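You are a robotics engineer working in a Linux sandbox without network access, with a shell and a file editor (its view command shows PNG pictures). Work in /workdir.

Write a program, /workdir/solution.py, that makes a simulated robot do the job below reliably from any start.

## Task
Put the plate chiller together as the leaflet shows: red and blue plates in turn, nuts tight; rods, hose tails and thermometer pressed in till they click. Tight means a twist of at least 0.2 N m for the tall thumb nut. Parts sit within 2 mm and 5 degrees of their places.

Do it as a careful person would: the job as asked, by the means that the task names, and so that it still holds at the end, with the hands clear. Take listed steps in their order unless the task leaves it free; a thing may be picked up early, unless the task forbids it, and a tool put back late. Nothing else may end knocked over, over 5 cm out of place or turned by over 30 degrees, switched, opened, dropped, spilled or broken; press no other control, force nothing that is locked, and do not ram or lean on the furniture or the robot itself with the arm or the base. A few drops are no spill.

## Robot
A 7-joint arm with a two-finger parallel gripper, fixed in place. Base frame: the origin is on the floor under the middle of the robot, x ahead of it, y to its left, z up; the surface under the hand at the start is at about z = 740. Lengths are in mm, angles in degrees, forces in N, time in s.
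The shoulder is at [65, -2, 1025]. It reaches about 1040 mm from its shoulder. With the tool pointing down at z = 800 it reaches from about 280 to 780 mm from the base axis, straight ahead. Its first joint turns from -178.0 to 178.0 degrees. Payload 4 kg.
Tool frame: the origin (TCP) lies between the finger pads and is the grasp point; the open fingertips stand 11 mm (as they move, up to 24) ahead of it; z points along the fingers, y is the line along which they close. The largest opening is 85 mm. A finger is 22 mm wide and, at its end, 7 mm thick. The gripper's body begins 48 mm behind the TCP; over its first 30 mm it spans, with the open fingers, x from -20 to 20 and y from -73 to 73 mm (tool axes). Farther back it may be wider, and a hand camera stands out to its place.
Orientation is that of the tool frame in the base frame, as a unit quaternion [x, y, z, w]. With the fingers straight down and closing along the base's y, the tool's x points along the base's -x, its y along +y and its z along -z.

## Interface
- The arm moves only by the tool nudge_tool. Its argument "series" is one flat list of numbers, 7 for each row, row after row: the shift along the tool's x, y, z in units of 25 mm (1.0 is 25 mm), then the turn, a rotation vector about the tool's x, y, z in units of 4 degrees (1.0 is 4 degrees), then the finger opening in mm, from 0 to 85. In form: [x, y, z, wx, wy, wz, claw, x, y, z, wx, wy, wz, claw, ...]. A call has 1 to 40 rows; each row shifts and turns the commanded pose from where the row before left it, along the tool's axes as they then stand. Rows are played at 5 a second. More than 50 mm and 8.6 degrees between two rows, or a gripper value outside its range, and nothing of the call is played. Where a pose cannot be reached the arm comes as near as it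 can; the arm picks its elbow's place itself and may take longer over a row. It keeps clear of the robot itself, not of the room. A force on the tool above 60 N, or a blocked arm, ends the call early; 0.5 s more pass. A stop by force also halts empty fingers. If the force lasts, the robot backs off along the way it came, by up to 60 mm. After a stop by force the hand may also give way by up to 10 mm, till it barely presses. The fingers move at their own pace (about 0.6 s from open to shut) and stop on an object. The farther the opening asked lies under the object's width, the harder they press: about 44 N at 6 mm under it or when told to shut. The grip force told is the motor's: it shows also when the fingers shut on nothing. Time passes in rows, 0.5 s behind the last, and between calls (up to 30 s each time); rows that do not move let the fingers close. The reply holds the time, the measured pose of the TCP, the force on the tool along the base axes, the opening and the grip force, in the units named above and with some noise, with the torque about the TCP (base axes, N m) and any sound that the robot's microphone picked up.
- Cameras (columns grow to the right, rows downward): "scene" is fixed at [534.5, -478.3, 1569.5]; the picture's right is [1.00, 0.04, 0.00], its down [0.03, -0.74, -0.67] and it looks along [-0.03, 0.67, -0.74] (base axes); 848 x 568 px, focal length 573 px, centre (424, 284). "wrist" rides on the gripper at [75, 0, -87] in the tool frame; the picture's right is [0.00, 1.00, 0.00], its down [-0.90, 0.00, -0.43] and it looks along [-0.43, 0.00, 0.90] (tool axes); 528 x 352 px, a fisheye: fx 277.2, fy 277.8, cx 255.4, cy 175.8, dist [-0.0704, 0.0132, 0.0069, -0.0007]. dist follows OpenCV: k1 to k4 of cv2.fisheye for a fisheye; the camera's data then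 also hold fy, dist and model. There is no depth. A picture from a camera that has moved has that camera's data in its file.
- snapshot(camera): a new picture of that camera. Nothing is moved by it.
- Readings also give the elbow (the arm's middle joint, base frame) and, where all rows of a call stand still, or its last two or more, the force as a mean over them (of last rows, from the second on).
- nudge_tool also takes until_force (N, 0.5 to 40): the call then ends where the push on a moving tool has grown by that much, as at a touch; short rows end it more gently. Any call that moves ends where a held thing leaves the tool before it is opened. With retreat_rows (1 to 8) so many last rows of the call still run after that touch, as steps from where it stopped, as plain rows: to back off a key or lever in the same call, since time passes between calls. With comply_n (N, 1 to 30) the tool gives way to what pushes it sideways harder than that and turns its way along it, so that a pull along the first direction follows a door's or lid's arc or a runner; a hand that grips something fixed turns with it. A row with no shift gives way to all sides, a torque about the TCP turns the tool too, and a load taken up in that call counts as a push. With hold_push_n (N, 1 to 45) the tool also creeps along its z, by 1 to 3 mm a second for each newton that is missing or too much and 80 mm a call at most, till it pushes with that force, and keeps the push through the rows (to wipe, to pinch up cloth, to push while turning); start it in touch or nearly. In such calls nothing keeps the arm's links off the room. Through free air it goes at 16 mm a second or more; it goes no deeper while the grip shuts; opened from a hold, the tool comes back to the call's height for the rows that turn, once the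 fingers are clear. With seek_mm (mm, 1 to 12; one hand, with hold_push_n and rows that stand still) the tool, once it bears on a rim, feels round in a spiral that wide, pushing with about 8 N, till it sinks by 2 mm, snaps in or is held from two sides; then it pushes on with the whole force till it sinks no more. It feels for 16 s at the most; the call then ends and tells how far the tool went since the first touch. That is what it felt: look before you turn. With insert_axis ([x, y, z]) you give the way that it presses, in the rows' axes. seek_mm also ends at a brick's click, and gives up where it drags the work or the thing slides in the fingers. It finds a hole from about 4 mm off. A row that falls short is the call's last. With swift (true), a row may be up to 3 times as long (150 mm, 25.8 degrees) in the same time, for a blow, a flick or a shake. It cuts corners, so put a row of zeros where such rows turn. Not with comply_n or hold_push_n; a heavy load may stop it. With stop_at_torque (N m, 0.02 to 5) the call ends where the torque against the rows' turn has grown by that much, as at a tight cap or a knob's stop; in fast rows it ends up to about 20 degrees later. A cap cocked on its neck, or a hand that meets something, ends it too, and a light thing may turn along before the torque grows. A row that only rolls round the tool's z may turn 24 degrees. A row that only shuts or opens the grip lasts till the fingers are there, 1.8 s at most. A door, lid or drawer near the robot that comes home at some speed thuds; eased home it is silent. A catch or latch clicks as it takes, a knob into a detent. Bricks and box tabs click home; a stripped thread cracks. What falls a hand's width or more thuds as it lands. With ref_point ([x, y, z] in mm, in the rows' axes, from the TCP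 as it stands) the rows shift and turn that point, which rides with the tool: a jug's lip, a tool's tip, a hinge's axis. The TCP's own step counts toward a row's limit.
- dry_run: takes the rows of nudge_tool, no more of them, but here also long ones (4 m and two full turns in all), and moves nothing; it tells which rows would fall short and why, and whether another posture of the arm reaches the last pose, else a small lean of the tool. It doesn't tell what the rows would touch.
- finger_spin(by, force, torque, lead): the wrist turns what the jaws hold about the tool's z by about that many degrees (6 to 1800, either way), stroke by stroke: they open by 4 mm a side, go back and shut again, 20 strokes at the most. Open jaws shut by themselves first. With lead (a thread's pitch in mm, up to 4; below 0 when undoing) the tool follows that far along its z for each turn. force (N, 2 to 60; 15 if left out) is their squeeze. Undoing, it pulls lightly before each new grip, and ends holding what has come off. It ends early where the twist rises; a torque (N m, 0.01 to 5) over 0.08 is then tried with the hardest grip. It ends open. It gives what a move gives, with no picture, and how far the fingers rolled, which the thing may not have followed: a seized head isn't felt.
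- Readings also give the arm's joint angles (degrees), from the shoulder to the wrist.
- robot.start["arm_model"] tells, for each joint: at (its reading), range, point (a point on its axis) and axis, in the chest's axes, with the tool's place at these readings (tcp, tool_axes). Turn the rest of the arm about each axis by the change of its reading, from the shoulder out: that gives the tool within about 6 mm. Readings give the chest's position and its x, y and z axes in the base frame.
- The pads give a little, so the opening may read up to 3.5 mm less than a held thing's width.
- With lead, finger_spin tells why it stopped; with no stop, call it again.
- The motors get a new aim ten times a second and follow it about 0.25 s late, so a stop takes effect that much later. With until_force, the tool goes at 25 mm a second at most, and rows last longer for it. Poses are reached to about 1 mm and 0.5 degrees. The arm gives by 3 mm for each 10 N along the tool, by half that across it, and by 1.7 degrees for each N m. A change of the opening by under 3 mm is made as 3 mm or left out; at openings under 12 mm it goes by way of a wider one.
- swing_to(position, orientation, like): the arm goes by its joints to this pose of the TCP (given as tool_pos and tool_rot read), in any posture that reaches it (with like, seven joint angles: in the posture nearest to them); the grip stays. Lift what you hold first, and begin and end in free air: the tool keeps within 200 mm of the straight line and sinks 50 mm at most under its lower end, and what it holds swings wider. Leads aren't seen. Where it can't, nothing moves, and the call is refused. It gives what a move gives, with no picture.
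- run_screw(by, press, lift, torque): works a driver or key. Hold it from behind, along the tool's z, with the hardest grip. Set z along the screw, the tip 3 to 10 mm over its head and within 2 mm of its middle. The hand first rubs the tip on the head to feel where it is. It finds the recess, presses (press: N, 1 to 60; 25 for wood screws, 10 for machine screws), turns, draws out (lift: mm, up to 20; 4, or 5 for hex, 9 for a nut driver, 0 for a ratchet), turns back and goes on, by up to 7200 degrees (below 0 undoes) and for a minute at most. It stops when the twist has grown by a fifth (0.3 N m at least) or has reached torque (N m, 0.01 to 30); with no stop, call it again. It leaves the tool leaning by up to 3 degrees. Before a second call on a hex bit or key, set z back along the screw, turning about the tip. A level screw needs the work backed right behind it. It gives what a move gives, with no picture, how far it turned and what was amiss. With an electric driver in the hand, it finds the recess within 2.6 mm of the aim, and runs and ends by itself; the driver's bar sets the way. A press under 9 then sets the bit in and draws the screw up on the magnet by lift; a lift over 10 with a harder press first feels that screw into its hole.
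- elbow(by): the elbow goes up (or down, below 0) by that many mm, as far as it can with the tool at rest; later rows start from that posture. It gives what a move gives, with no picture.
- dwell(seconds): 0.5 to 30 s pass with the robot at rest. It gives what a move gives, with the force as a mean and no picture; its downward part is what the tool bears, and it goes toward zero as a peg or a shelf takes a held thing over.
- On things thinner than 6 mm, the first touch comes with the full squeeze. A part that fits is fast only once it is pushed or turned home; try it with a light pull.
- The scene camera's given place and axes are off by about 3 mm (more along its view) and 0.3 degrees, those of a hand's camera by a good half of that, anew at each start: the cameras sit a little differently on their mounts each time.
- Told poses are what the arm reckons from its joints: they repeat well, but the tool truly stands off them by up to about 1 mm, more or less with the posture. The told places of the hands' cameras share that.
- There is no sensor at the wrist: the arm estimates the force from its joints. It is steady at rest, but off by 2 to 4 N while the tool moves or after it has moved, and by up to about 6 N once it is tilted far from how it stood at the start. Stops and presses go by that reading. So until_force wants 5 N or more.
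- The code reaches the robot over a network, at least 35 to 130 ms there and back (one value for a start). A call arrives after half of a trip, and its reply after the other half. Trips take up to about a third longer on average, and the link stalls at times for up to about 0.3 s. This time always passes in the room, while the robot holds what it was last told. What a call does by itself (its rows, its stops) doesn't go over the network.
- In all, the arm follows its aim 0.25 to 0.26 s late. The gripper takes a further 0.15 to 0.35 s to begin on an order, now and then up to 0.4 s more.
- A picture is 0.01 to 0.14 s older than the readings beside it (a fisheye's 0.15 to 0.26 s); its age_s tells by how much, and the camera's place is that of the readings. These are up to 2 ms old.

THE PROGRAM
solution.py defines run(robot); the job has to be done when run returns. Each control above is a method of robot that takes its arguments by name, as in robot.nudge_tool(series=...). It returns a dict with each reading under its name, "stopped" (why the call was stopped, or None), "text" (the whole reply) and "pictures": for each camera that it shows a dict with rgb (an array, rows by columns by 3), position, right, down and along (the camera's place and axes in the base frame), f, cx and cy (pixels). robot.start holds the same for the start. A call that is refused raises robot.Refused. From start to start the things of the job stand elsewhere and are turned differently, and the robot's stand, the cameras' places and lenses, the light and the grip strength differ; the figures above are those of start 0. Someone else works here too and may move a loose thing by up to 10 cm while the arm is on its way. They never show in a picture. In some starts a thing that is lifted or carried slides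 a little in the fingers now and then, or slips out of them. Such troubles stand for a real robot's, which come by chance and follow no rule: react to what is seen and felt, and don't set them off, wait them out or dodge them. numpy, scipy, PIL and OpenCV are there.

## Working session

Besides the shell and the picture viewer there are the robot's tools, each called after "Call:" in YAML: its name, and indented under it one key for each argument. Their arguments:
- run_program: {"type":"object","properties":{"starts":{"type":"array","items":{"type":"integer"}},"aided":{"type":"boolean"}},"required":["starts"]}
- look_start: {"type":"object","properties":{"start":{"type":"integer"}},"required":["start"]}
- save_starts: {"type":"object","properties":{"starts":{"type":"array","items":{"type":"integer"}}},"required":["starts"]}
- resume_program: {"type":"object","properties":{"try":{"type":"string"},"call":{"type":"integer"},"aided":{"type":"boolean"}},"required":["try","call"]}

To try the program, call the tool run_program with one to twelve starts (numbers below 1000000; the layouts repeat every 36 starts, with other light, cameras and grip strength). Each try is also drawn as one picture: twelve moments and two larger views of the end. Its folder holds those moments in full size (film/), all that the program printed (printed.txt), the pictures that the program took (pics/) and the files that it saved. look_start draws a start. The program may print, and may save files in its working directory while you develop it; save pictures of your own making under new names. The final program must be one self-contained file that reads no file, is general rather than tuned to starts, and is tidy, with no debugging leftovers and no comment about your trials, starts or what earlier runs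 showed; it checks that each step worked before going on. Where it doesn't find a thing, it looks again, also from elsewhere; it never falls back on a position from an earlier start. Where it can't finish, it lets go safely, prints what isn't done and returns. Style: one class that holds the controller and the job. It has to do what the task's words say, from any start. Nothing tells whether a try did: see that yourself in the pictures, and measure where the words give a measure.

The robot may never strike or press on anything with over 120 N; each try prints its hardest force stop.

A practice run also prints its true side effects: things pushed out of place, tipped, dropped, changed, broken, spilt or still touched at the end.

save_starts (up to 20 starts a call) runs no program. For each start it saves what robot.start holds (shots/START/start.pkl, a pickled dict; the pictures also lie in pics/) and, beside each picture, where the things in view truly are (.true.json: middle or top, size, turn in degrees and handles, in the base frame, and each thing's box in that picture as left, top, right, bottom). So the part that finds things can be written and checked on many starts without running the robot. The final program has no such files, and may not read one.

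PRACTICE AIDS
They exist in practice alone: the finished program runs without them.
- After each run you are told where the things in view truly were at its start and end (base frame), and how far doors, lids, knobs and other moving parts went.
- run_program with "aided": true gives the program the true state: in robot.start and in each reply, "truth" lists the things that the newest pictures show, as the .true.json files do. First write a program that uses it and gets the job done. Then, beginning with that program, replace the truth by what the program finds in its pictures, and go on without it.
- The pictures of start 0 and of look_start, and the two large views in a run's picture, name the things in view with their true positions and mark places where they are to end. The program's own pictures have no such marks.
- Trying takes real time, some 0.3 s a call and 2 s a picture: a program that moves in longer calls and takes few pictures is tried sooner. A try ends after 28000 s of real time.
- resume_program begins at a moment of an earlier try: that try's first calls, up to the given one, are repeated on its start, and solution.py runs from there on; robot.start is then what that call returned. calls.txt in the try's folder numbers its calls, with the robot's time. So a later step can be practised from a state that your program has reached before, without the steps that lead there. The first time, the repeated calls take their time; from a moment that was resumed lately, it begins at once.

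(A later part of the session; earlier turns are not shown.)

```bash
cd /workdir; cat dev/src/40_look.py
```

```text
    # ---- Looking about

    def look(self):
        self.read(self.robot.dwell(seconds=0.5))
        return self.develop(self.robot.snapshot(camera='wrist')['pictures']['wrist'], self.pos, self.axes, self.opening)

    def look_at(self, place, twist=0, distance=220.0, aside=0.0):
        """A picture of the place from above, with the camera's side turned about that far from outwards."""
        azimuth = heading(place - self.shoulder)
        leaflets = [part for part in self.parts if part.kind == 'leaflet']
        for farther, turned, lean in sorted(product((0, 60, 120), range(-135, 136, 45), (0, 15, 30, 45)),
                                            key=lambda way: way[0] + abs(way[1] - twist) + 2 * way[2]):
            axes = facing(azimuth + turned, lean)
            eye = place - axes @ ((distance + farther) * np.array([-0.24, 0, 0.97]) + [0, aside, 0])
            pos = self.within_reach(eye - axes @ CAMERA_AT, axes)
            if (np.linalg.norm(pos + axes @ CAMERA_AT - eye) < 50 and self.posture(pos, axes) is not None
                    and self.room(pos, axes, 85, self.load()) > 20 and pos[2] > TABLE + 90
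                    and all(gap(np.linspace(place, eye, 80), leaflet).min() > 5 for leaflet in leaflets)):
                self.travel(pos, axes, None if self.held else 85)
                return self.look()
        raise RuntimeError('there is no free view of the place')

    def sector(self):
        """The directions from the arm's column between which the scene camera shows the green table."""
        view = self.robot.start['pictures']['scene']
        angles, radii = np.meshgrid(np.arange(-170, 171.0), np.arange(250, 800, 10.0))
        points = self.shoulder * [1, 1, 0] + np.stack([radii * np.cos(np.radians(angles)), radii * np.sin(np.radians(angles)),
                                                       np.full_like(radii, TABLE)], -1)
        x, y, z = np.moveaxis((points - view['position']) @ np.array([view['right'], view['down'], view['along']]).T, -1, 0)
        pixels = np.stack([x, y], -1) * view['f'] / np.maximum(z, 1e-3)[..., None] + [view['cx'], view['cy']]
        red, green, blue = (sample(cv2.blur(view['rgb'][..., i].astype(np.float32), (3, 3)), pixels) for i in range(3))
        table = cv2.erode(np.uint8((green > 1.12 * red) & (green > 1.03 * blue) & (green > 30)), np.ones((3, 3))) > 0
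        return np.percentile(angles[table], [1, 99]) if table.sum() > 500 else np.array([-80.0, 80.0])

    def overview(self, shift=0.0):
        """Pictures of the whole table from high up, in an outer and an inner arc."""
        low, high = self.table_sector
        views = []
        for out, height, lean, angles in ((630, 1180, 28, np.linspace(high - 18, low + 18, 4)),
                                          (400, 1150, 18, np.linspace(low + 28, high - 28, 3))):
            for angle in angles + shift:
                axes = facing(angle, lean)
                pos = self.shoulder * [1, 1, 0] + yawed(angle) @ [out, 0, height] - axes @ CAMERA_AT
                if self.table_outline is None and not views:
                    self.swing(pos, axes)
                self.travel(pos, axes, None if self.held else 85)
                views.append(self.look())
        return views

    def survey(self):
        """Finds the leaflet and the kit, and how the wrist camera sits on its mount."""
        self.table_sector = self.sector()
        views = self.overview()
        self.find_table(views)
        self.parts = [self.find_leaflet(views)]
        for shift in (12, -12, None):
            if self.cover is None and not self.take_stock(views, KIT[:1]):
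                views += self.calibrate()
            missing = self.take_stock(views)
            if not missing or shift is None:
                break
            views += self.overview(shift)
        if missing:
            print('Not seen so far:', ', '.join(missing))
        if self.base is None or self.cover is None:
            raise RuntimeError('the base or the pressure plate is not to be seen')

    def take_stock(self, views, kit=KIT):
        """Adds the parts of the kit that are not known yet; tells which are still missing."""
        missing = []
        for kind, colour, count in kit:
            def lacking():
                return count - sum(part.kind == kind and part.colour == colour for part in self.parts)

            if kind in ('rod', 'thermometer') and self.block is not None:
                self.parts += self.in_block(kind, views)[:lacking()]
            for rests in (RESTS.get(kind)[:1], RESTS[kind]):
                if lacking():
                    self.parts += self.find(kind, colour, views, self.table_window(), lacking(), rests,
                                            RACK_TOP if kind == 'plate' else TABLE)
            if lacking():
                missing.append(name_of(kind, colour))
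            elif kind in ('base', 'block', 'cover'):
                setattr(self, kind, next(part for part in self.parts if part.kind == kind))
        self.parts = [part for part in self.parts if part.kind != 'rack']
        for colour in SOCKETS:
            plates = [part for part in self.parts if part.kind == 'plate' and part.colour == colour]
            if plates:
                ends = max(product(plates, plates), key=lambda pair: level_distance(pair[0].pos, pair[1].pos))
                self.parts.append(resting('rack', (ends[0].pos + ends[1].pos) / 2, plates[0].axes, TABLE, colour))
        return missing

    def in_block(self, kind, views):
        """The rods or the thermometer that stand in their holes in the block and are not known yet."""
        found = []
        for x, y, z in BLOCK_HOLES[kind]:
            part = thing(kind, point_of(self.block, x, y, z), self.block.axes)
            near = self.views_of(centre(part), views)
            if near and self.fit(part, near, (1.5, 1.5, 0, 0, 0, 0)) > LEAST_MATCH[kind]:
                if all(level_distance(part.pos, other.pos) > 10 for other in self.parts if other.kind == kind):
                    found.append(part)
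        return found

    def calibrate(self):
        """Looks at the pressure plate from three sides; what the views disagree on is the camera's offset."""
        for _ in range(3):
            views = [self.look_at(self.cover.pos, twist, distance) for twist, distance in ((-90, 215), (0, 280), (90, 215))]
            mount = self.mount
            if self.fit(self.cover, views, reach=(8, 6, 4, 3, 2, 2), calibrate=True) > 0.5:
                return views
            self.mount = mount
            self.search(self.cover)
        raise RuntimeError('the views of the pressure plate do not agree')

    def confirm(self, part, view, riders=()):
        """Sharpens the place of the part and its riders from a new picture, if it is still about where it was."""
        before = thing(part.kind, part.pos, part.axes)
        round_from_above = abs(part.axes[2, 2]) > 0.99 and part.kind not in BOXES
        doubt = (3, 3, 0, 0, 0, 0 if round_from_above else 1 if riders else 4)
        for reach in ((5, 3, 2, 2), (10, 7, 4, 3, 2, 2)):
            match = self.fit(part, [view], doubt, reach, [self.held] if self.held else [], riders)
            if match > LEAST_MATCH[part.kind] and np.linalg.norm(part.pos - before.pos) < 6:
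                return True
            self.carry_along(part, before, riders)
        return False

    def search(self, part):
        """Finds a part again that was moved or dropped: first around its last place, then on the whole table."""
        place = np.r_[centre(part)[:2], TABLE + 15]
        self.parts = [other for other in self.parts if other is not part]
        views = []
        try:
            for wide in (False, True):
                views += self.overview() if wide else [self.look_at(place, twist, 270) for twist in (-45, 45)]
                window = self.table_window() if wide else np.tile(place[:2], 2) + [-230, -230, 230, 230]
                found = self.find_anywhere(part.kind, part.colour, views, window)
                if found is not None:
                    vars(part).update(vars(found))
                    return
        finally:
            self.parts.append(part)
        raise RuntimeError(f'a {name_of(part.kind, part.colour)} is not to be seen')

    def find_anywhere(self, kind, colour, views, window):
        """The best find of such a part on the table, in the block or on top of other things."""
        if kind in BLOCK_HOLES and self.block is not None:
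            self.refind_block(views)
            for part in self.in_block(kind, views):
                return part
        found = self.find(kind, colour, views, window)
        if kind == 'plate' or not found:
            covering = [part for part in self.parts if part.kind in ('leaflet', kind) and not part.fixed]
            for support in (RACK_TOP,):
                found += self.find(kind, colour, views, window, support=support, covering=covering)
        return max(found, key=lambda part: part.match, default=None)

    def refind_block(self, views):
        others = [part for part in self.parts if part.kind == 'leaflet']
        for block in self.find('block', None, views, np.tile(self.block.pos[:2], 2) + [-230, -230, 230, 230], covering=others):
            self.carry_along(self.block, block, [part for part in self.parts if part.kind in BLOCK_HOLES and not part.fixed
                                                 and gap(part.pos + UP, self.block) < 0])

    def carry_along(self, holder, now, riders):
        """Moves the holder to its new pose, and what rides on it likewise."""
        rotation, origin = turn(turn_vector(now.axes @ holder.axes.T)), holder.pos
        for part in [holder] + [rider for rider in riders if rider is not holder]:
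            part.pos, part.axes = now.pos + rotation @ (part.pos - origin), rotation @ part.axes

    def sight_chiller(self, view):
        """Sharpens where the chiller stands; if it is not there any more, finds it again and tells so."""
        riders = [part for part in self.parts if part.fixed]
        showing = [part for part in riders if part.kind in ('cover', 'nut')]
        before = thing('base', self.base.pos, self.base.axes)
        there = self.confirm(self.base, view, showing)
        now = thing('base', self.base.pos, self.base.axes)
        self.carry_along(self.base, before, showing)
        if not there:
            views = [self.look_at(self.base.pos, 0, 330, aside) for aside in (-120, 120)]
            covering = [part for part in self.parts if part.kind == 'leaflet']
            found = self.find('base', None, views, np.tile(now.pos[:2], 2) + [-280, -280, 280, 280], covering=covering)
            if not found:
                raise RuntimeError('the base is not to be seen')
            now = found[0]
            now.axes = now.axes @ yawed(0 if now.axes[:, 0] @ before.axes[:, 0] > 0 else 180)
        self.carry_along(self.base, now, riders)
        return there

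    def sight_cover(self):
        """Measures from two sides how the pressure plate lies on the stack."""
        views = [self.look_at(self.cover.pos, twist, 200) for twist in (-90, 90)]
        if self.sight_chiller(views[0]):
            self.fit(self.base, views, (2, 2, 0, 0, 0, 1), riders=[self.cover])
            self.fit(self.base, views, (1, 1, 0, 0, 0, 1))
            self.fit(self.cover, views, (1.5, 1.5, 2, 0, 0, 1))

    def sight_hold(self, view):
        """Measures how the part sits in the fingers, where it may have slid down."""
        part = self.held
        doubt = HOLD_DOUBT[part.kind]
        trials = [thing(part.kind, part.pos - slide * UP, part.axes, part.colour) for slide in range(0, 19, 3)]
        for trial in trials:
            self.fit(trial, [view], doubt)
        best = max(trials, key=lambda trial: trial.match - 0.002 * np.linalg.norm(trial.pos - part.pos))
        part.match = best.match
        if best.match > 0.2:
            part.pos, part.axes = best.pos, best.axes
            self.hold(part)
```

```bash
cd /workdir; cat dev/src/50_grip.py
```

```text
    # ---- Gripping

    def rated(self, part, pos, axes, width, cost):
        """The grip at that pose with the opening to come with, or None where there is no room or reach for it."""
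        joints = self.posture(pos, axes)
        if joints is None:
            return None
        ignore = [part] + [other for other in self.parts if other.kind == 'rack' and part.kind == 'plate']
        for spare in (3.5,) if part.kind == 'plate' else (16, 9, 7):
            room = self.room(pos, axes, width + spare, ignore=ignore)
            if room > 1.5:
                room = min([room, self.room(pos, axes, width, ignore=ignore)]
                           + [self.room(pos - back * axes[:, 2], axes, width + spare, ignore=ignore) for back in (20, 45, 70)])
            if room > 1.5:
                cost += 0.6 * max(0, 10 - room) + abs(joints[6]) / 50 + abs(joints[4]) / 40 + 0.5 * (16 - spare)
                return SimpleNamespace(pos=pos, axes=axes, width=width, opening=width + spare, cost=cost)
        return None

    def end_grips(self, part):
        """Grips from the part's upper end, with which it can be put in its place; the best first."""
        width, deepest, shallowest, most = END_GRIPS[part.kind]
        grips = []
        for slants in ([0], [slant for slant in (-8, 8, -16, 16) if abs(slant) <= most]):
            for turned, slant in product(range(0, 360, 180 if part.kind == 'plate' else 15), slants):
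                axes = part.axes @ facing(turned, slant)
                for tips in np.arange(deepest, shallowest + 0.1, 2):
                    pos = point_of(part, 0, 0, tips + 8) - axes[:, 2] * (fingertip(width) - 8)
                    cost = tips - deepest + abs(slant) / 4 + (part.kind == 'cover') * abs(wrap(turned, 180)) / 5
                    grip = self.rated(part, pos, axes, width, cost)
                    if grip is not None:
                        grips.append(grip)
                        break
            if grips:
                break
        return sorted(grips, key=lambda grip: grip.cost)

    def side_grips(self, part):
        """Grips across a round part that close level, with the fingers upright or leaning; the best first."""
        level = abs(part.axes[2, 2]) > 0.98
        yaws = range(0, 360, 20) if level else heading(part.axes[:, 2]) + np.array([0, 180])
        leans = (-45, -30, 0, 25, 35, 45, 55) if level else range(-50, 56, 5)
        grips = []
        for (rank, (width, along)), yaw, lean in product(enumerate(SIDE_GRIPS[part.kind][:1 if level else 2]), yaws, leans):
            place, axes = point_of(part, 0, 0, along), facing(yaw, lean)
            sin, cos = np.sin(np.radians(abs(lean))), np.cos(np.radians(lean))
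            deepest = min(place[2] - surface(part)[:, 2].min() - 1.8, 17)
            for depth in (deepest, 0.7 * deepest):
                across = max(0, 11 - depth / (sin + cos)) * min(1, abs(lean) / 30)
                pos = place - axes @ [-np.sign(lean) * across, 0, fingertip(width) - (depth - (11 - across) * sin) / cos]
                grip = self.rated(part, pos, axes, width, abs(lean) / 10 + deepest - depth + 5 * rank)
                if grip is not None:
                    grips.append(grip)
                    break
        return sorted(grips, key=lambda grip: grip.cost)

    def cramped_grips(self, part):
        """Steep grips, off the middle or end to end, on a part that lies close to other things; the best first."""
        holds = [(width, along, 0) for width, along in SIDE_GRIPS[part.kind]] + [(51, 25.5, 90)] * (part.kind == 'tail')
        grips = []
        for (width, along, turned), flip, lean, x, y in product(holds, (0, 180), (0, -12, 12), (0, -4, 4, -8, 8), (0, -2, 2)):
            place, axes = point_of(part, 0, 0, along), facing(heading(part.axes[:, 2]) + turned + flip, lean)
            depth = min(place[2] - surface(part)[:, 2].min() - 1.8, 17) - (11 + x * np.sign(lean)) * abs(lean) / 57
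            if width > 13 or x * (axes[:, 0] @ part.axes[:, 2]) * (along - 21) <= 0:
                cost = abs(x) / 3 + abs(y) + abs(lean) / 5 + abs(along - 21) / 10
                grips.append(self.rated(part, place - axes @ [x, y, fingertip(width) - depth], axes, width, cost))
        return sorted(filter(None, grips), key=lambda grip: grip.cost)

    def take(self, part, grip):
        """Comes up to the part, looks once more from close by, grips it and lifts it."""
        way = grip.axes[:, 2]
        local = (surface(part) - grip.pos) @ grip.axes
        back = fingertip(grip.width) - local[abs(local[:, 0]) < 25, 2].min() + 12
        on_part = (grip.pos - part.pos) @ part.axes, part.axes.T @ grip.axes
        wide = max(grip.opening, 66) if part.kind == 'plate' else grip.opening
        self.travel(self.within_reach(grip.pos - way * (back + 22), grip.axes), grip.axes, wide)
        short = self.feel(self.within_reach(grip.pos - way * back, grip.axes))
        if not self.confirm(part, self.look()) or short > 3:
            part.seen = False
            raise RuntimeError(f'the {name_of(part.kind, part.colour)} is not where it was')
        pos, axes = point_of(part, *on_part[0]), part.axes @ on_part[1]
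        self.move(pos - way * (back - 4), axes)
        if wide > grip.opening:
            self.feel(pos + max(0, 751.5 - pos[2] + fingertip(grip.width)) * UP)
            self.jaws(grip.opening)
        short = self.feel(pos)
        if short > (9 if part.kind == 'plate' else 3):
            part.seen = False
            raise RuntimeError(f'the fingers met something beside the {name_of(part.kind, part.colour)}')
        self.jaws(0)
        if not -4 < self.opening - grip.width < 2.5:
            part.seen = False
            self.jaws(grip.opening)
            raise RuntimeError(f'the fingers missed the {name_of(part.kind, part.colour)}')
        self.centre_in_jaws(part)
        self.move(self.within_reach(self.aim + 20 * UP, self.aim_axes), step=10)

    def centre_in_jaws(self, part):
        """The closing jaws bring the part to their middle and square to their pads."""
        across = self.axes[:, 1]
        hub = centre(part)
        if part.kind == 'plate':
            square = np.cross(part.axes[:, 1], across) * np.sign(part.axes[:, 1] @ across)
        else:
            square = np.cross(across, part.axes[:, 2]) * (part.axes[:, 2] @ across)
        rotation = turn(np.degrees(square))
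        part.pos = hub + rotation @ (part.pos - hub) - across * ((hub - self.pos) @ across)
        part.axes = rotation @ part.axes
        self.hold(part)

    def free_spots(self, part):
        """Bare places on the table where the arm works well, the nearest to the part first."""
        spots = self.shoulder * [1, 1, 0] + np.array(list(product(range(-700, 701, 25), range(-700, 701, 25), [TABLE + 6])))
        out = np.hypot(*(spots - self.shoulder)[:, :2].T)
        spots = spots[(out > 300) & (out < 660)]
        border = np.float32(self.table_outline)
        spots = spots[[cv2.pointPolygonTest(border, (float(x), float(y)), True) > 70 for x, y, _ in spots]]
        for other in self.parts:
            if other is not part:
                spots = spots[gap(spots, other) > (70 if other.kind == 'leaflet' else 38)]
            if other.kind == 'leaflet':
                spots = spots[(spots - other.pos) @ other.axes[:, 1] < 0]
        return sorted(spots, key=lambda spot: level_distance(spot, part.pos))[:120]

    def plan_turn(self, part):
        """A grip, and a pose to set the part down from, after which it is easier to take by its upper end; or None."""
        def slant(grip, gripped):
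            x, _, z = gripped.axes[:, 2] @ grip.axes
            return np.degrees(np.arctan2(x, z))

        def easy(trial):
            if self.end_grips(trial):
                return True
            return part.kind != 'thermometer' and any(abs(slant(grip, trial)) > 128 for grip in self.side_grips(trial))

        grips, ways = self.side_grips(part), []
        for rank, tilt in enumerate(SET_DOWN_TILTS[part.kind]):
            tilting = [(grip.cost + abs(lean) / 10 + 18 * rank, grip, lean)
                       for grip, side in product(grips, (1, -1) if tilt else (1,))
                       for lean in [wrap(side * (180 - tilt) - slant(grip, part))] if -50.5 < lean < 55.5]
            ways += sorted(tilting, key=lambda way: way[0])[:6]
        ways += [(grip.cost + 20, grip, np.degrees(np.arcsin(grip.axes[2, 0]))) for grip in self.cramped_grips(part)[:3]]
        spots = self.free_spots(part)
        others, self.parts = self.parts, [other for other in self.parts if other is not part]
        try:
            for _, grip, lean in sorted(ways, key=lambda way: way[0]):
                at, held_axes = (part.pos - grip.pos) @ grip.axes, grip.axes.T @ part.axes
                for spot, turned in product(spots, (0, 30, -30, 60, -60, 90, -90, 135, -135, 180)):
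                    axes = facing(heading(grip.axes[:, 0]) + turned, lean)
                    trial = resting(part.kind, spot, axes @ held_axes, TABLE, part.colour)
                    pos = trial.pos - axes @ at
                    if hand_points(pos, axes, grip.width)[:, 2].min() < TABLE + 1.2:
                        break
                    if self.posture(pos, axes) is not None and all(
                            self.room(pos + shift, axes, grip.width + 16) > 10
                            for shift in (0, 25 * UP, -40 * axes[:, 2])) and easy(trial):
                        return grip, pos, axes
        finally:
            self.parts = others
        return None

    def turn_round(self, part, grip, pos, axes):
        """Sets a part down elsewhere or stands it up, to grip it anew."""
        self.take(part, grip)
        self.travel(self.within_reach(pos + 24 * UP, axes), axes, floor=TABLE + 20)
        self.set_down(pos)

    def set_down(self, pos):
        part, width = self.held, self.opening
        self.feel(pos - 3 * UP, 5.0, 3.0)
        self.move(self.pos + 0.3 * UP)
        self.jaws(width + 16)
        self.move(self.within_reach(self.aim - 40 * self.aim_axes[:, 2], self.aim_axes), step=15)
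        tilt = min((rest[0] for rest in RESTS[part.kind]), key=lambda rest: abs(rest - angle_between(part.axes[:, 2], UP)))
        lies = resting(part.kind, centre(part), yawed(heading(part.axes[:, 2])) @ turn([0, tilt, 0]), TABLE)
        part.pos, part.axes = lies.pos, lies.axes

    def draw_nearer(self, plate):
        """Slides a plate that is out of reach along its rack, to an empty place nearer the arm."""
        if not self.confirm(plate, self.look_at(plate.pos)):
            plate.seen = False
            return
        way = plate.axes[:, 1] * np.sign(plate.axes[:, 1] @ (self.shoulder - plate.pos))
        ignore = [plate] + [part for part in self.parts if part.kind == 'rack']
        length = next((places * RACK_PITCH for places in (1, 2, 3)
                       if level_distance(plate.pos + places * RACK_PITCH * way, self.shoulder) < 712), None)
        for lean, side in product((15, 22, 29, 36, 42), (1, -1)) if length else []:
            axes = facing(heading(-side * way), side * lean)
            touch = plate.pos - way * (28 + 4 * np.tan(np.radians(lean))) - 1.0 * UP - axes @ [-11 * side, 0, fingertip(60)]
            stops = [touch - 9 * way + 30 * UP, touch - 9 * way, touch + length / 2 * way, touch + length * way]
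            if all(self.posture(pos, axes) is not None and self.room(pos, axes, 60, ignore=ignore) > 5 for pos in stops):
                self.travel(stops[0], axes, 60)
                if self.feel(stops[1]) < 3:
                    plate.pos = plate.pos + way * max(0, length - self.feel(stops[3], 10.0, 5.0))
                self.move(self.aim - 6 * way + 6 * UP)
                self.move(self.aim + 30 * UP)
                return
        raise RuntimeError('a gasket plate is out of reach')

    def fetch(self, kind, colour):
        """Ends with such a part in the hand, held by its upper end."""
        for _ in range(6):
            loose = [part for part in self.parts if part.kind == kind and colour in (None, part.colour) and not part.fixed]
            for part in loose:
                if not part.seen:
                    self.search(part)
            loose.sort(key=lambda part: level_distance(part.pos, self.shoulder))
            for part in loose:
                for grip in self.end_grips(part):
                    return self.take(part, grip)
            if not loose:
                self.take_stock(self.overview(8))
            elif kind == 'plate':
                self.draw_nearer(loose[0])
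            else:
                part, plan = next(((part, plan) for part in loose if kind in SIDE_GRIPS
                                   for plan in [self.plan_turn(part)] if plan), (loose[0], None))
                if plan is None:
                    part.seen = False
                    raise RuntimeError(f'there is no way to grip the {name_of(kind, part.colour)}')
                self.turn_round(part, *plan)
        raise RuntimeError(f'no {name_of(kind, colour)} could be taken')
```

```bash
cd /workdir; cat dev/src/60_job.py; cat dev/devwrap.py dev/off.py dev/ed.py; cat solution.py
```

```text
    # ---- Putting together

    def seat_pose(self, holder, place, turned):
        """The tool's pose that has the held part upright at a place on the holder."""
        axes = holder.axes @ yawed(turned) @ self.held_axes.T
        return point_of(holder, *place) - axes @ self.held_at, axes

    def line_up(self, holder, place, entry):
        """Brings the held part to just over where it enters, by sight; gives the tool's pose with the part seated."""
        part = self.held
        for _ in range(3):
            ways = []
            for turned in range(0, 360, 180 if part.kind in BOXES else 10):
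                pos, axes = self.seat_pose(holder, place, turned)
                joints = self.posture(pos, axes)
                if joints is not None:
                    room = 10 if part.kind == 'plate' else self.room(pos, axes, self.opening + 10)
                    ways.append((abs(joints[6]) / 40 - min(room, 10), turned))
            if not ways:
                raise RuntimeError('the chiller is out of reach')
            turned = min(ways)[1]
            pos, axes = self.seat_pose(holder, place, turned)
            over = max(entry + 18, (CARRY_HEIGHT if part.kind in BOXES else 0) - point_of(holder, *place)[2])
            self.travel(pos + over * UP, axes)
            view = self.look()
            if part.kind != 'rod':
                self.sight_hold(view)
            if self.sight_chiller(view):
                if part.kind == 'rod':
                    self.feel_hold(0.87 * np.array(place))
                pos, axes = self.seat_pose(holder, place, turned)
                self.move(pos + (entry + 8) * UP, axes, 10)
                miss = (point_of(holder, *place) - part.pos) * [1, 1, 0]
                self.move(self.aim + miss - 4 * UP)
                return self.aim * [1, 1, 0] + pos[2] * UP
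        raise RuntimeError('the chiller does not stay in its place')

    def feel_hold(self, place):
        """Measures how far the rod stands out of the fingers, by touching the base with it."""
        spot = point_of(self.base, *place[:2], 15)
        self.move(self.aim + (spot - self.held.pos) * [1, 1, 0], step=10)
        if self.feel(self.aim + spot - self.held.pos - 8 * UP, 6.0, 4.0) > 2:
            self.held.pos[2] = spot[2]
            self.hold(self.held)
        self.move(self.aim + (spot[2] - self.held.pos[2] + 8) * UP, step=10)

    def bear_down(self, force, **options):
        self.press(force, insert_axis=(-UP @ self.aim_axes).tolist(), **options)

    def leave(self, part, holder, place, spare=12):
        """Lets go of a part that is in its place, and lifts the hand clear of it."""
        self.jaws(self.opening + spare)
        turned = heading(part.axes[:, 0] @ holder.axes)
        part.pos, part.axes = point_of(holder, *place), holder.axes @ yawed(180 * round(turned / 180))
        part.fixed = True

    def rise(self, height=CARRY_HEIGHT + 25):
        self.move(self.within_reach(np.r_[self.aim[:2], max(self.aim[2], height)], self.aim_axes), step=20)

    def lies_flat(self, part):
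        """Whether a picture shows the plate level and at its height on the stack."""
        view = self.look()
        self.sight_chiller(view)
        trial = thing(part.kind, part.pos, part.axes, part.colour)
        self.fit(trial, [view], (1.5, 1.5, 4, 2, 2, 1))
        return (trial.match > LEAST_MATCH[part.kind] and abs(trial.pos[2] - part.pos[2]) < 3
                and level_distance(trial.pos, part.pos) < 2.5 and angle_between(trial.axes[:, 2], UP) < 3)

    def stack_plate(self, level):
        part, place = self.held, (0, 0, 15 + PLATE_PITCH * level)
        seated = self.line_up(self.base, place, 79 - place[2])
        tips = part.pos[2] - (self.pos[2] - fingertip(self.opening))
        if self.feel(seated + max(-1, tips + 1.5) * UP, 8.0) > 6:
            raise RuntimeError('the gasket plate does not go down the rods')
        self.leave(part, self.base, place, 10)
        self.rise()
        if not self.lies_flat(part):
            part.fixed = part.seen = False
            raise RuntimeError('the gasket plate does not lie flat on the stack')

    def lay_cover(self):
        part, place = self.held, (0, 0, 15 + PLATE_PITCH * 8)
        seated = self.line_up(self.base, place, 83 - place[2])
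        if self.feel(seated - 2 * UP, 12.0) > 10:
            self.bear_down(14, seek_mm=4)
            if self.feel(np.r_[self.aim[:2], seated[2] - 2], 12.0) > 10:
                raise RuntimeError('the pressure plate does not go over the studs')
        self.leave(part, self.base, place)
        self.rise(CARRY_HEIGHT + 50)
        if not self.lies_flat(part):
            part.fixed = part.seen = False
            raise RuntimeError('the pressure plate does not lie flat on the stack')

    def push_in(self, holder, place, entry):
        """Presses the held rod, hose tail or thermometer into its hole till it clicks."""
        part = self.held
        seated = self.line_up(holder, place, entry)
        self.clicked = False
        if self.feel(seated - 2 * UP, 7.0, 3.0) > entry - 3 and not self.clicked:
            self.bear_down(10, seek_mm=4)
            if self.pos[2] - seated[2] > entry - 2 and not self.clicked:
                raise RuntimeError(f'the {name_of(part.kind, part.colour)} does not find its hole')
        if not self.clicked:
            self.feel(np.r_[self.aim[:2], seated[2] - 9], 22.0, 2.0)
        self.move(np.r_[self.aim[:2], self.pos[2]])
        self.leave(part, holder, place)
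        self.rise(surface(part)[:, 2].max() + 40)
        if not self.clicked:
            self.press_home(part)

    def press_home(self, part):
        """Presses on top of a part with shut fingers, where the grip's friction is not enough."""
        top = np.r_[part.pos[:2], surface(part)[:, 2].max() + fingertip(0)]
        self.jaws(0)
        self.move(top + 12 * UP, facing(heading(self.aim_axes[:, 0])), 10)
        self.feel(top - 22 * UP, 40.0, 2.0)
        proud = self.pos[2] - top[2]
        self.move(top + 20 * UP)
        if not self.clicked and abs(proud) > 2:
            part.fixed, part.seen = False, proud > 0
            part.pos = part.pos + max(proud, 0) * UP
            raise RuntimeError(f'the {name_of(part.kind, part.colour)} did not click')

    def set_nut(self, stud):
        part, place = self.held, (*stud, 65.3)
        seated = self.line_up(self.base, place, 83 - place[2])
        if self.feel(seated - 2 * UP, 6.0, 3.0) > 9:
            self.bear_down(9, seek_mm=4)
            if self.feel(np.r_[self.aim[:2], seated[2] - 2], 6.0, 3.0) > 9:
                raise RuntimeError('the thumb nut does not go over its stud')
        self.leave(part, self.base, place, 9)
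        self.rise(surface(part)[:, 2].max() + 32)
        self.tighten(part, 6)

    def tighten(self, nut, free_strokes=0):
        """Screws a nut down stroke by stroke till it is tight; tells how far it went round after the free strokes."""
        place, total = self.fingers_on(nut), 0.0
        for stroke in range(free_strokes + 8):
            self.roll(self.joints[6] - 145)
            self.move(place)
            self.jaws(0)
            if not 21 < self.opening < 28:
                raise RuntimeError('the fingers missed the thumb nut')
            self.move(place - 1.2 * UP)
            twists = []
            if stroke < free_strokes:
                self.roll(290)
            while stroke >= free_strokes and self.joints[6] > -135 and not (twists[1:] and min(twists[-2:]) > 0.3):
                self.roll(24)
                twists.append(self.reply['moment'][2])
            self.jaws(34)
            total += 24 * len(twists)
            if twists[1:] and min(twists[-2:]) > 0.3 + max(0, self.reply['moment'][2]):
                nut.pos = np.r_[nut.pos[:2], self.cover.pos[2] + 10]
                self.rise()
                return total
        raise RuntimeError('a thumb nut does not get tight')

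    def fingers_on(self, nut):
        """Brings the open fingers round the nut's knob, just above the sockets; gives the tool's place."""
        for _ in range(3):
            over = np.r_[nut.pos[:2], TABLE + 126]
            self.travel(over, facing(heading(over - self.shoulder) + np.clip(self.joints[6], -120, 120)), 36)
            if self.sight_chiller(self.look()):
                place = np.r_[nut.pos[:2], TABLE + 77.7 + fingertip(25)]
                self.move(np.r_[place[:2], self.aim[2] - 4])
                if self.feel(place) < 3:
                    return place
                self.rise()
        raise RuntimeError('the fingers do not get round the thumb nut')

    def install(self, kind, colour, put_in_place):
        """Fetches a part and puts it in its place, again if it is lost or does not go in."""
        for _ in range(8):
            try:
                if self.held is None:
                    self.fetch(kind, colour)
                return put_in_place()
            except RuntimeError as problem:
                print(f'Trying again: {problem}.')
                self.back_off()
        raise RuntimeError(f'a {name_of(kind, colour)} could not be put in its place')

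    def back_off(self):
        if self.held is None and self.reply['gripper_force'] > 5:
            self.jaws(self.opening + 12)
        self.glide([(self.within_reach(self.aim + max(15, CARRY_HEIGHT + 40 - self.aim[2]) * UP, self.aim_axes), self.aim_axes)], 15)

    def fit_rods(self):
        for hole in ROD_HOLES:
            self.install('rod', None, lambda: self.push_in(self.base, (*hole, 3.5), 11.5))

    def fit_plates(self):
        for level in range(8):
            self.install('plate', ('red', 'blue')[level % 2], lambda: self.stack_plate(level))

    def fit_cover(self):
        self.install('cover', None, self.lay_cover)

    def fit_nuts(self):
        for stud in STUDS:
            self.install('nut', None, lambda: self.set_nut(stud))
        for _ in range(3):
            if max([self.tighten(part) for part in self.parts if part.kind == 'nut']) <= 72:
                return

    def fit_tails(self):
        def push_tail():
            free = sockets[self.held.colour]
            self.push_in(self.cover, (*free[-1], 13), 12)
            free.pop()

        self.sight_cover()
        sockets = {colour: list(places) for colour, places in SOCKETS.items()}
        while any(sockets.values()):
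            self.install('tail', None, push_tail)

    def fit_thermometer(self):
        self.install('thermometer', None, lambda: self.push_in(self.cover, (0, 0, 10.5), 17.5))

    def let_go(self):
        """Sets down whatever is still in the hand, and lifts the hand clear."""
        self.back_off()
        if self.held is not None:
            spot = self.free_spots(self.held)[0]
            low = self.pos + np.r_[spot[:2] - centre(self.held)[:2], TABLE - surface(self.held)[:, 2].min()]
            self.travel(low + 30 * UP, self.aim_axes)
            self.feel(low - 3 * UP)
            self.jaws(self.opening + 16)
        self.rise(TABLE + 220)

    def run(self):
        steps = [('finding the kit', self.survey), ('guide rods', self.fit_rods), ('gasket plates', self.fit_plates),
                 ('pressure plate', self.fit_cover), ('thumb nuts', self.fit_nuts), ('hose tails', self.fit_tails),
                 ('thermometer', self.fit_thermometer)]
        try:
            while steps:
                steps[0][1]()
                steps.pop(0)
            print('The plate chiller is put together.')
        except (RuntimeError, self.robot.Refused) as problem:
            print(f'Stopped: {problem}. Not done:', ', '.join(name for name, _ in steps))
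        try:
            self.let_go()
        except (RuntimeError, self.robot.Refused) as problem:
            print(f'The hand could not be cleared: {problem}.')


def run(robot):
    ChillerAssembly(robot).run()
"""development wrapper: logs calls and keeps pictures"""
import sys,pickle,time,traceback,copy
from chiller import *
np.set_printoptions(precision=1,suppress=True,linewidth=250)
def pose(p): return '%s %s y%.1f t%.1f m%.2f'%(name_of(p.kind,p.colour),p.pos,heading(p.axes[:,0]),angle_between(p.axes[:,2],UP),p.match)
class Dev(ChillerAssembly):
    def __init__(s,robot):
        s.L=open('log.txt','w',buffering=1);s.S=open('shots.pk','wb');s.n=0;s.depth=0;s.t0=time.process_time();s.w0=time.time();s.pending=None
        pickle.dump({k:v for k,v in robot.start.items()},s.S)
        super().__init__(robot)
    def log(s,*a): print('%6.1f'%s.reply['clock'],' '*s.depth,*a,file=s.L)
    def state(s): return copy.deepcopy({k:v for k,v in s.__dict__.items() if k in('parts','base','block','cover','held','held_at','held_axes','mount','table_outline','table_colour','table_sector','aim','aim_axes','claw','pos','axes','opening','joints')})
    def read(s,r):
        super().read(r)
        x=[l[:110] for l in r.get('text','').split('\n') if l.startswith(('heard','stopped','the tool went')) or 'short' in l]
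        x=[l.split(';')[0].replace('the force on the tool changed by as much as was asked','touch') for l in x]
        if x: s.log('   >',s.pos,'F',r['ft_force'],'g',s.opening,x)
    tw=''
    def fit(s,part,*a,**k):
        s.lastfit=part;return super().fit(part,*a,**k)
    def roll(s,a,**k):
        r=super().roll(a,**k);s.tw+=' %s%.2f'%('' if a==24 else '(%.0f)'%a,s.reply['moment'][2]);return r
    def jaws(s,o):
        super().jaws(o)
        if o==34 and s.tw: s.log('twist',s.tw,'| %.2f'%s.reply['moment'][2],s.pos,'j',np.round(s.joints[[2,6]]));s.tw=''
    def develop(s,pic,pos,axes,opening):
        v=super().develop(pic,pos,axes,opening);v.n=s.n
        ok,buf=cv2.imencode('.png',pic['rgb'])
        pickle.dump(dict(pic,rgb=buf,n=s.n,state=s.state(),clock=s.reply['clock']),s.S);s.S.flush();s.n+=1
        return v
def wrapm(name,after=None,before=None):
    f=getattr(ChillerAssembly,name,None)
    if f is None: return
    def g(s,*a,**k):
        if before: s.log(name,before(s,*a,**k))
        s.depth+=1
        try: r=f(s,*a,**k)
        except RuntimeError as e:
            if not getattr(e,'logged',0): s.log('!!',name,e,s.pos,s.joints);e.logged=1
            raise
        finally: s.depth-=1
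        if after: s.log(name+':',after(s,r,*a,**k))
        return r
    setattr(Dev,name,g)
wrapm('survey',lambda s,r:'mount %s cpu %.0f\n'%(s.mount.round(2).tolist(),time.process_time()-s.t0)+'\n'.join('      '+pose(p) for p in s.parts))
wrapm('install',lambda s,r,*a:'done cpu %.0f wall %.0f'%(time.process_time()-s.t0,time.time()-s.w0),lambda s,k,c,*a:(k,c))
wrapm('travel',lambda s,r,p,*a,**k:'%s e%s j%s'%(s.pos,s.pos-p,np.round(s.joints[[2,4,6]])))
wrapm('swing',lambda s,r,*a,**k:'%s'%s.joints)
wrapm('feel',lambda s,r,p,*a,**k:'short %.1f at %s e%s %s'%(r,s.pos,s.pos-p,a))
wrapm('press',lambda s,r,f,*a,**k:'%s %s F%s clicked %s'%(f,s.pos,s.reply['ft_force'],s.clicked))
wrapm('confirm',lambda s,r,p,v,*a:'#%d %s %s'%(v.n,r,pose(p)))
wrapm('search',lambda s,r,p:'#%d %s'%(s.n-1,pose(p)),lambda s,p:pose(p))
wrapm('take',lambda s,r,p,g:'open %.1f F%.0f at %s'%(s.opening,s.reply['gripper_force'],s.held_at),lambda s,p,g:'%s lean %.0f open %.0f cost %.1f'%(pose(p),angle_between(g.axes[:,2],-UP),g.opening,g.cost))
wrapm('sight_hold',lambda s,r,v:'#%d at %s m%.2f tilt %.1f'%(v.n,s.held_at,s.held.match,angle_between(s.held_axes[:,2],-UP)))
wrapm('lies_flat',lambda s,r,p:'%s d%s %s'%(r,s.lastfit.pos-p.pos,pose(s.lastfit)))
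wrapm('sight_cover',lambda s,r:'%s | %s'%(pose(s.base),pose(s.cover)))
wrapm('feel_hold',lambda s,r,p:'at %s'%s.held_at)
wrapm('press_home',lambda s,r,p:'clicked %s'%s.clicked)
wrapm('plan_turn',lambda s,r,p:'None '+pose(p) if r is None else 'to %s lean %.0f width %.0f cpu %.0f'%(r[1],angle_between(r[2][:,2],-UP),r[0].width,time.process_time()-s.t0))
wrapm('draw_nearer',lambda s,r,p:pose(p),lambda s,p:pose(p))
wrapm('tighten',lambda s,r,n,*a:'%.0f deg'%r)
wrapm('line_up',lambda s,r,h,p,e:'miss %s'%(point_of(h,*p)-s.held.pos))
for n in ('move','fetch','push_in','stack_plate','lay_cover','set_nut','sight_chiller','look_at','send'): wrapm(n)
def guard(j,f):
    try: f()
    except Exception: traceback.print_exc(file=j.L);traceback.print_exc(limit=-2,file=sys.stdout)
    j.log('END cpu %.0f'%(time.process_time()-j.t0));pickle.dump(dict(n=-1,state=j.state()),j.S);j.S.close();j.L.close()
"""offline helpers"""
import sys,pickle,time; sys.path.insert(0,'/workdir'); sys.path.insert(0,'/workdir/dev')
from chiller import *
from mont import mont
np.set_printoptions(precision=1,suppress=True,linewidth=200)
RUNS=['012_start0','012_start1','012_start2','012_start5','012_start9','012_start13','012_start15','012_start21','012_start23','012_start29','012_start31']
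def job(run):
    V,st=pickle.load(open(f'/workdir/runs/{run}/shots.pkl','rb'))
    j=ChillerAssembly.__new__(ChillerAssembly)
    try: ChillerAssembly.__init__(j,SimpleNamespace(start=st))
    except Exception as e: print('init',e)
    W=[]
    for v in V:
        w=j.develop(v,v['tool_pos'],v['tool_axes'],v['opening']);w.rgb=v['rgb'];w.tag=v.get('tag');w.truth=v.get('truth');w.opening=v['opening'];W.append(w)
    return j,W,st
def overlay(j,view,parts,scale=2,crop=None,mask=False,covering=()):
    im=cv2.resize(view.rgb[...,::-1],None,fx=scale,fy=scale,interpolation=cv2.INTER_CUBIC)
    if mask:
        m=cv2.resize(view.free,None,fx=scale,fy=scale,interpolation=cv2.INTER_NEAREST);c,_=cv2.findContours(m,cv2.RETR_LIST,cv2.CHAIN_APPROX_NONE);cv2.drawContours(im,c,-1,(255,255,0),1)
    for p in parts:
        if p.kind=='rack': continue
        loc,ac,fo,cl=j.measure_lines(p,view,2,covering);of=fo-(project(view,j.mount,loc@p.axes.T+p.pos)*ac).sum(1)
        for q,o,c in zip((project(view,j.mount,loc@p.axes.T+p.pos)+.5)*scale-.5,of,cl):
            cv2.circle(im,tuple(np.int32(np.round(q*4))),4,(0,255,255) if abs(o)<.9 and c>.5 else (255,0,255),-1,shift=2)
    if crop is not None:
        u=(project(view,j.mount,crop[0][None])[0]+.5)*scale
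        im=cv2.getRectSubPix(im,crop[1],(float(u[0]),float(u[1])))
    return im
NAMES={'chiller base':'base','red gasket plate':'plate','blue gasket plate':'plate','black pressure plate':'cover','brass guide rod':'rod','tall thumb nut':'nut'}
def from_truth(t):
    k=NAMES[t['name']];return resting(k,t['centre'],yawed(t['yaw']),t['foot_top_z'][0],t['name'].split()[0] if k=='plate' else None)
def load(run):
    f=open(f'/workdir/runs/{run}/shots.pk','rb');st=pickle.load(f);S=[]
    while 1:
        try: S.append(pickle.load(f))
        except Exception: break
    return st,S
def at(st,S,n):
    """job as it stood when picture n was taken, and the view"""
    import copy
    j=ChillerAssembly(SimpleNamespace(start=st));j.__dict__.update(copy.deepcopy(S[n]['state']));return j,(view(j,S[n]) if 'rgb' in S[n] else None)
def view(j,p):
    q=dict(p,rgb=cv2.imdecode(p['rgb'],1));s=p['state'];v=j.develop(q,s['pos'],s['axes'],s['opening']);v.rgb=q['rgb'];v.n=p['n'];return v
def show(run,ns,out='/workdir/v/a.png',cols=3,scale=1,marks=True):
    st,S=load(run);ims=[]
    for n in ns:
        j,v=at(st,S,n);im=overlay(j,v,j.parts if marks else [],scale,covering=[]);cv2.putText(im,'%s #%d %.0f'%(run,n,S[n]['clock']),(3,14),0,.5,(255,0,255),2);ims.append(im)
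    if out: mont(ims,out,cols)
    return ims
def plan(j,size=430,window=None,marks=()):
    w=j.table_window() if window is None else window;s=size/max(w[2]-w[0],w[3]-w[1])
    im=np.full((size,size,3),255,np.uint8);P=lambda p:np.int32(np.stack([(p[...,0]-w[0])*s,size-(p[...,1]-w[1])*s],-1))
    cv2.polylines(im,[P(j.table_outline)],True,(0,160,0),1)
    for r in (236,728): cv2.circle(im,tuple(int(v) for v in P(j.shoulder)),int(r*s),(200,200,200),1)
    for p in j.parts:
        c={'red':(0,0,220),'blue':(220,0,0)}.get(p.colour,(60,60,60))
        for q in pieces(p.kind): cv2.polylines(im,[cv2.convexHull(P(q@p.axes.T+p.pos))],True,c,1)
    for m in marks: cv2.circle(im,tuple(int(v) for v in P(m)),int(35*s),(255,0,255),1)
    return im
def layouts():
    for run,(st,parts,outl) in pickle.load(open('/workdir/dev/layouts.pk','rb')).items():
        j=ChillerAssembly(SimpleNamespace(start=st));j.parts=parts;j.table_outline=outl
        for k in('base','block','cover'): setattr(j,k,next(p for p in parts if p.kind==k))
        yield run,j
"""small editing helpers for the source pieces"""
import glob,re
FILES=sorted(glob.glob('/workdir/dev/src/*.py'))
def sub(old,new,count=1):
    hits=[(f,open(f).read()) for f in FILES];hits=[(f,t) for f,t in hits if old in t]
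    assert sum(t.count(old) for f,t in hits)==count,(old,[(f,t.count(old)) for f,t in hits])
    for f,t in hits: open(f,'w').write(t.replace(old,new))
def method(name,new,indent='    '):
    """replace a method (or function with indent='') by new text; '' deletes"""
    for f in FILES:
        t=open(f).read();m=re.search(r'^%sdef %s\(.*?(?=^\n*(%s\S|\S)|\Z)'%(indent,name,indent),t,re.S|re.M)
        if m:
            s=m.start();rest=t[s:].split('\n');n=1
            while n<len(rest) and (rest[n]=='' or rest[n].startswith(indent+' ')): n+=1
            while rest[n-1]=='': n-=1
            tail=rest[n:]
            if not new.strip():
                while tail and tail[0]=='' and len(tail)>1: tail=tail[1:]
            open(f,'w').write(t[:s]+(new.strip('\n')+'\n' if new.strip() else '')+'\n'.join(tail));return
    raise KeyError(name)
import sys
sys.path.insert(0,'/workdir/dev')
from devwrap import *
def run(robot):
    j=Dev(robot)
    def f():
        try:
            j.survey();j.fit_rods()
            j.sight_cover=lambda:None
            def sc(view):
                r=j.confirm(j.cover,view)
                if not r: j.search(j.cover)
                return r
            j.sight_chiller=sc
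            j.fit_tails();j.fit_thermometer();print('ok')
        except RuntimeError as e: print('stopped',e)
        j.let_go()
    guard(j,f)
```

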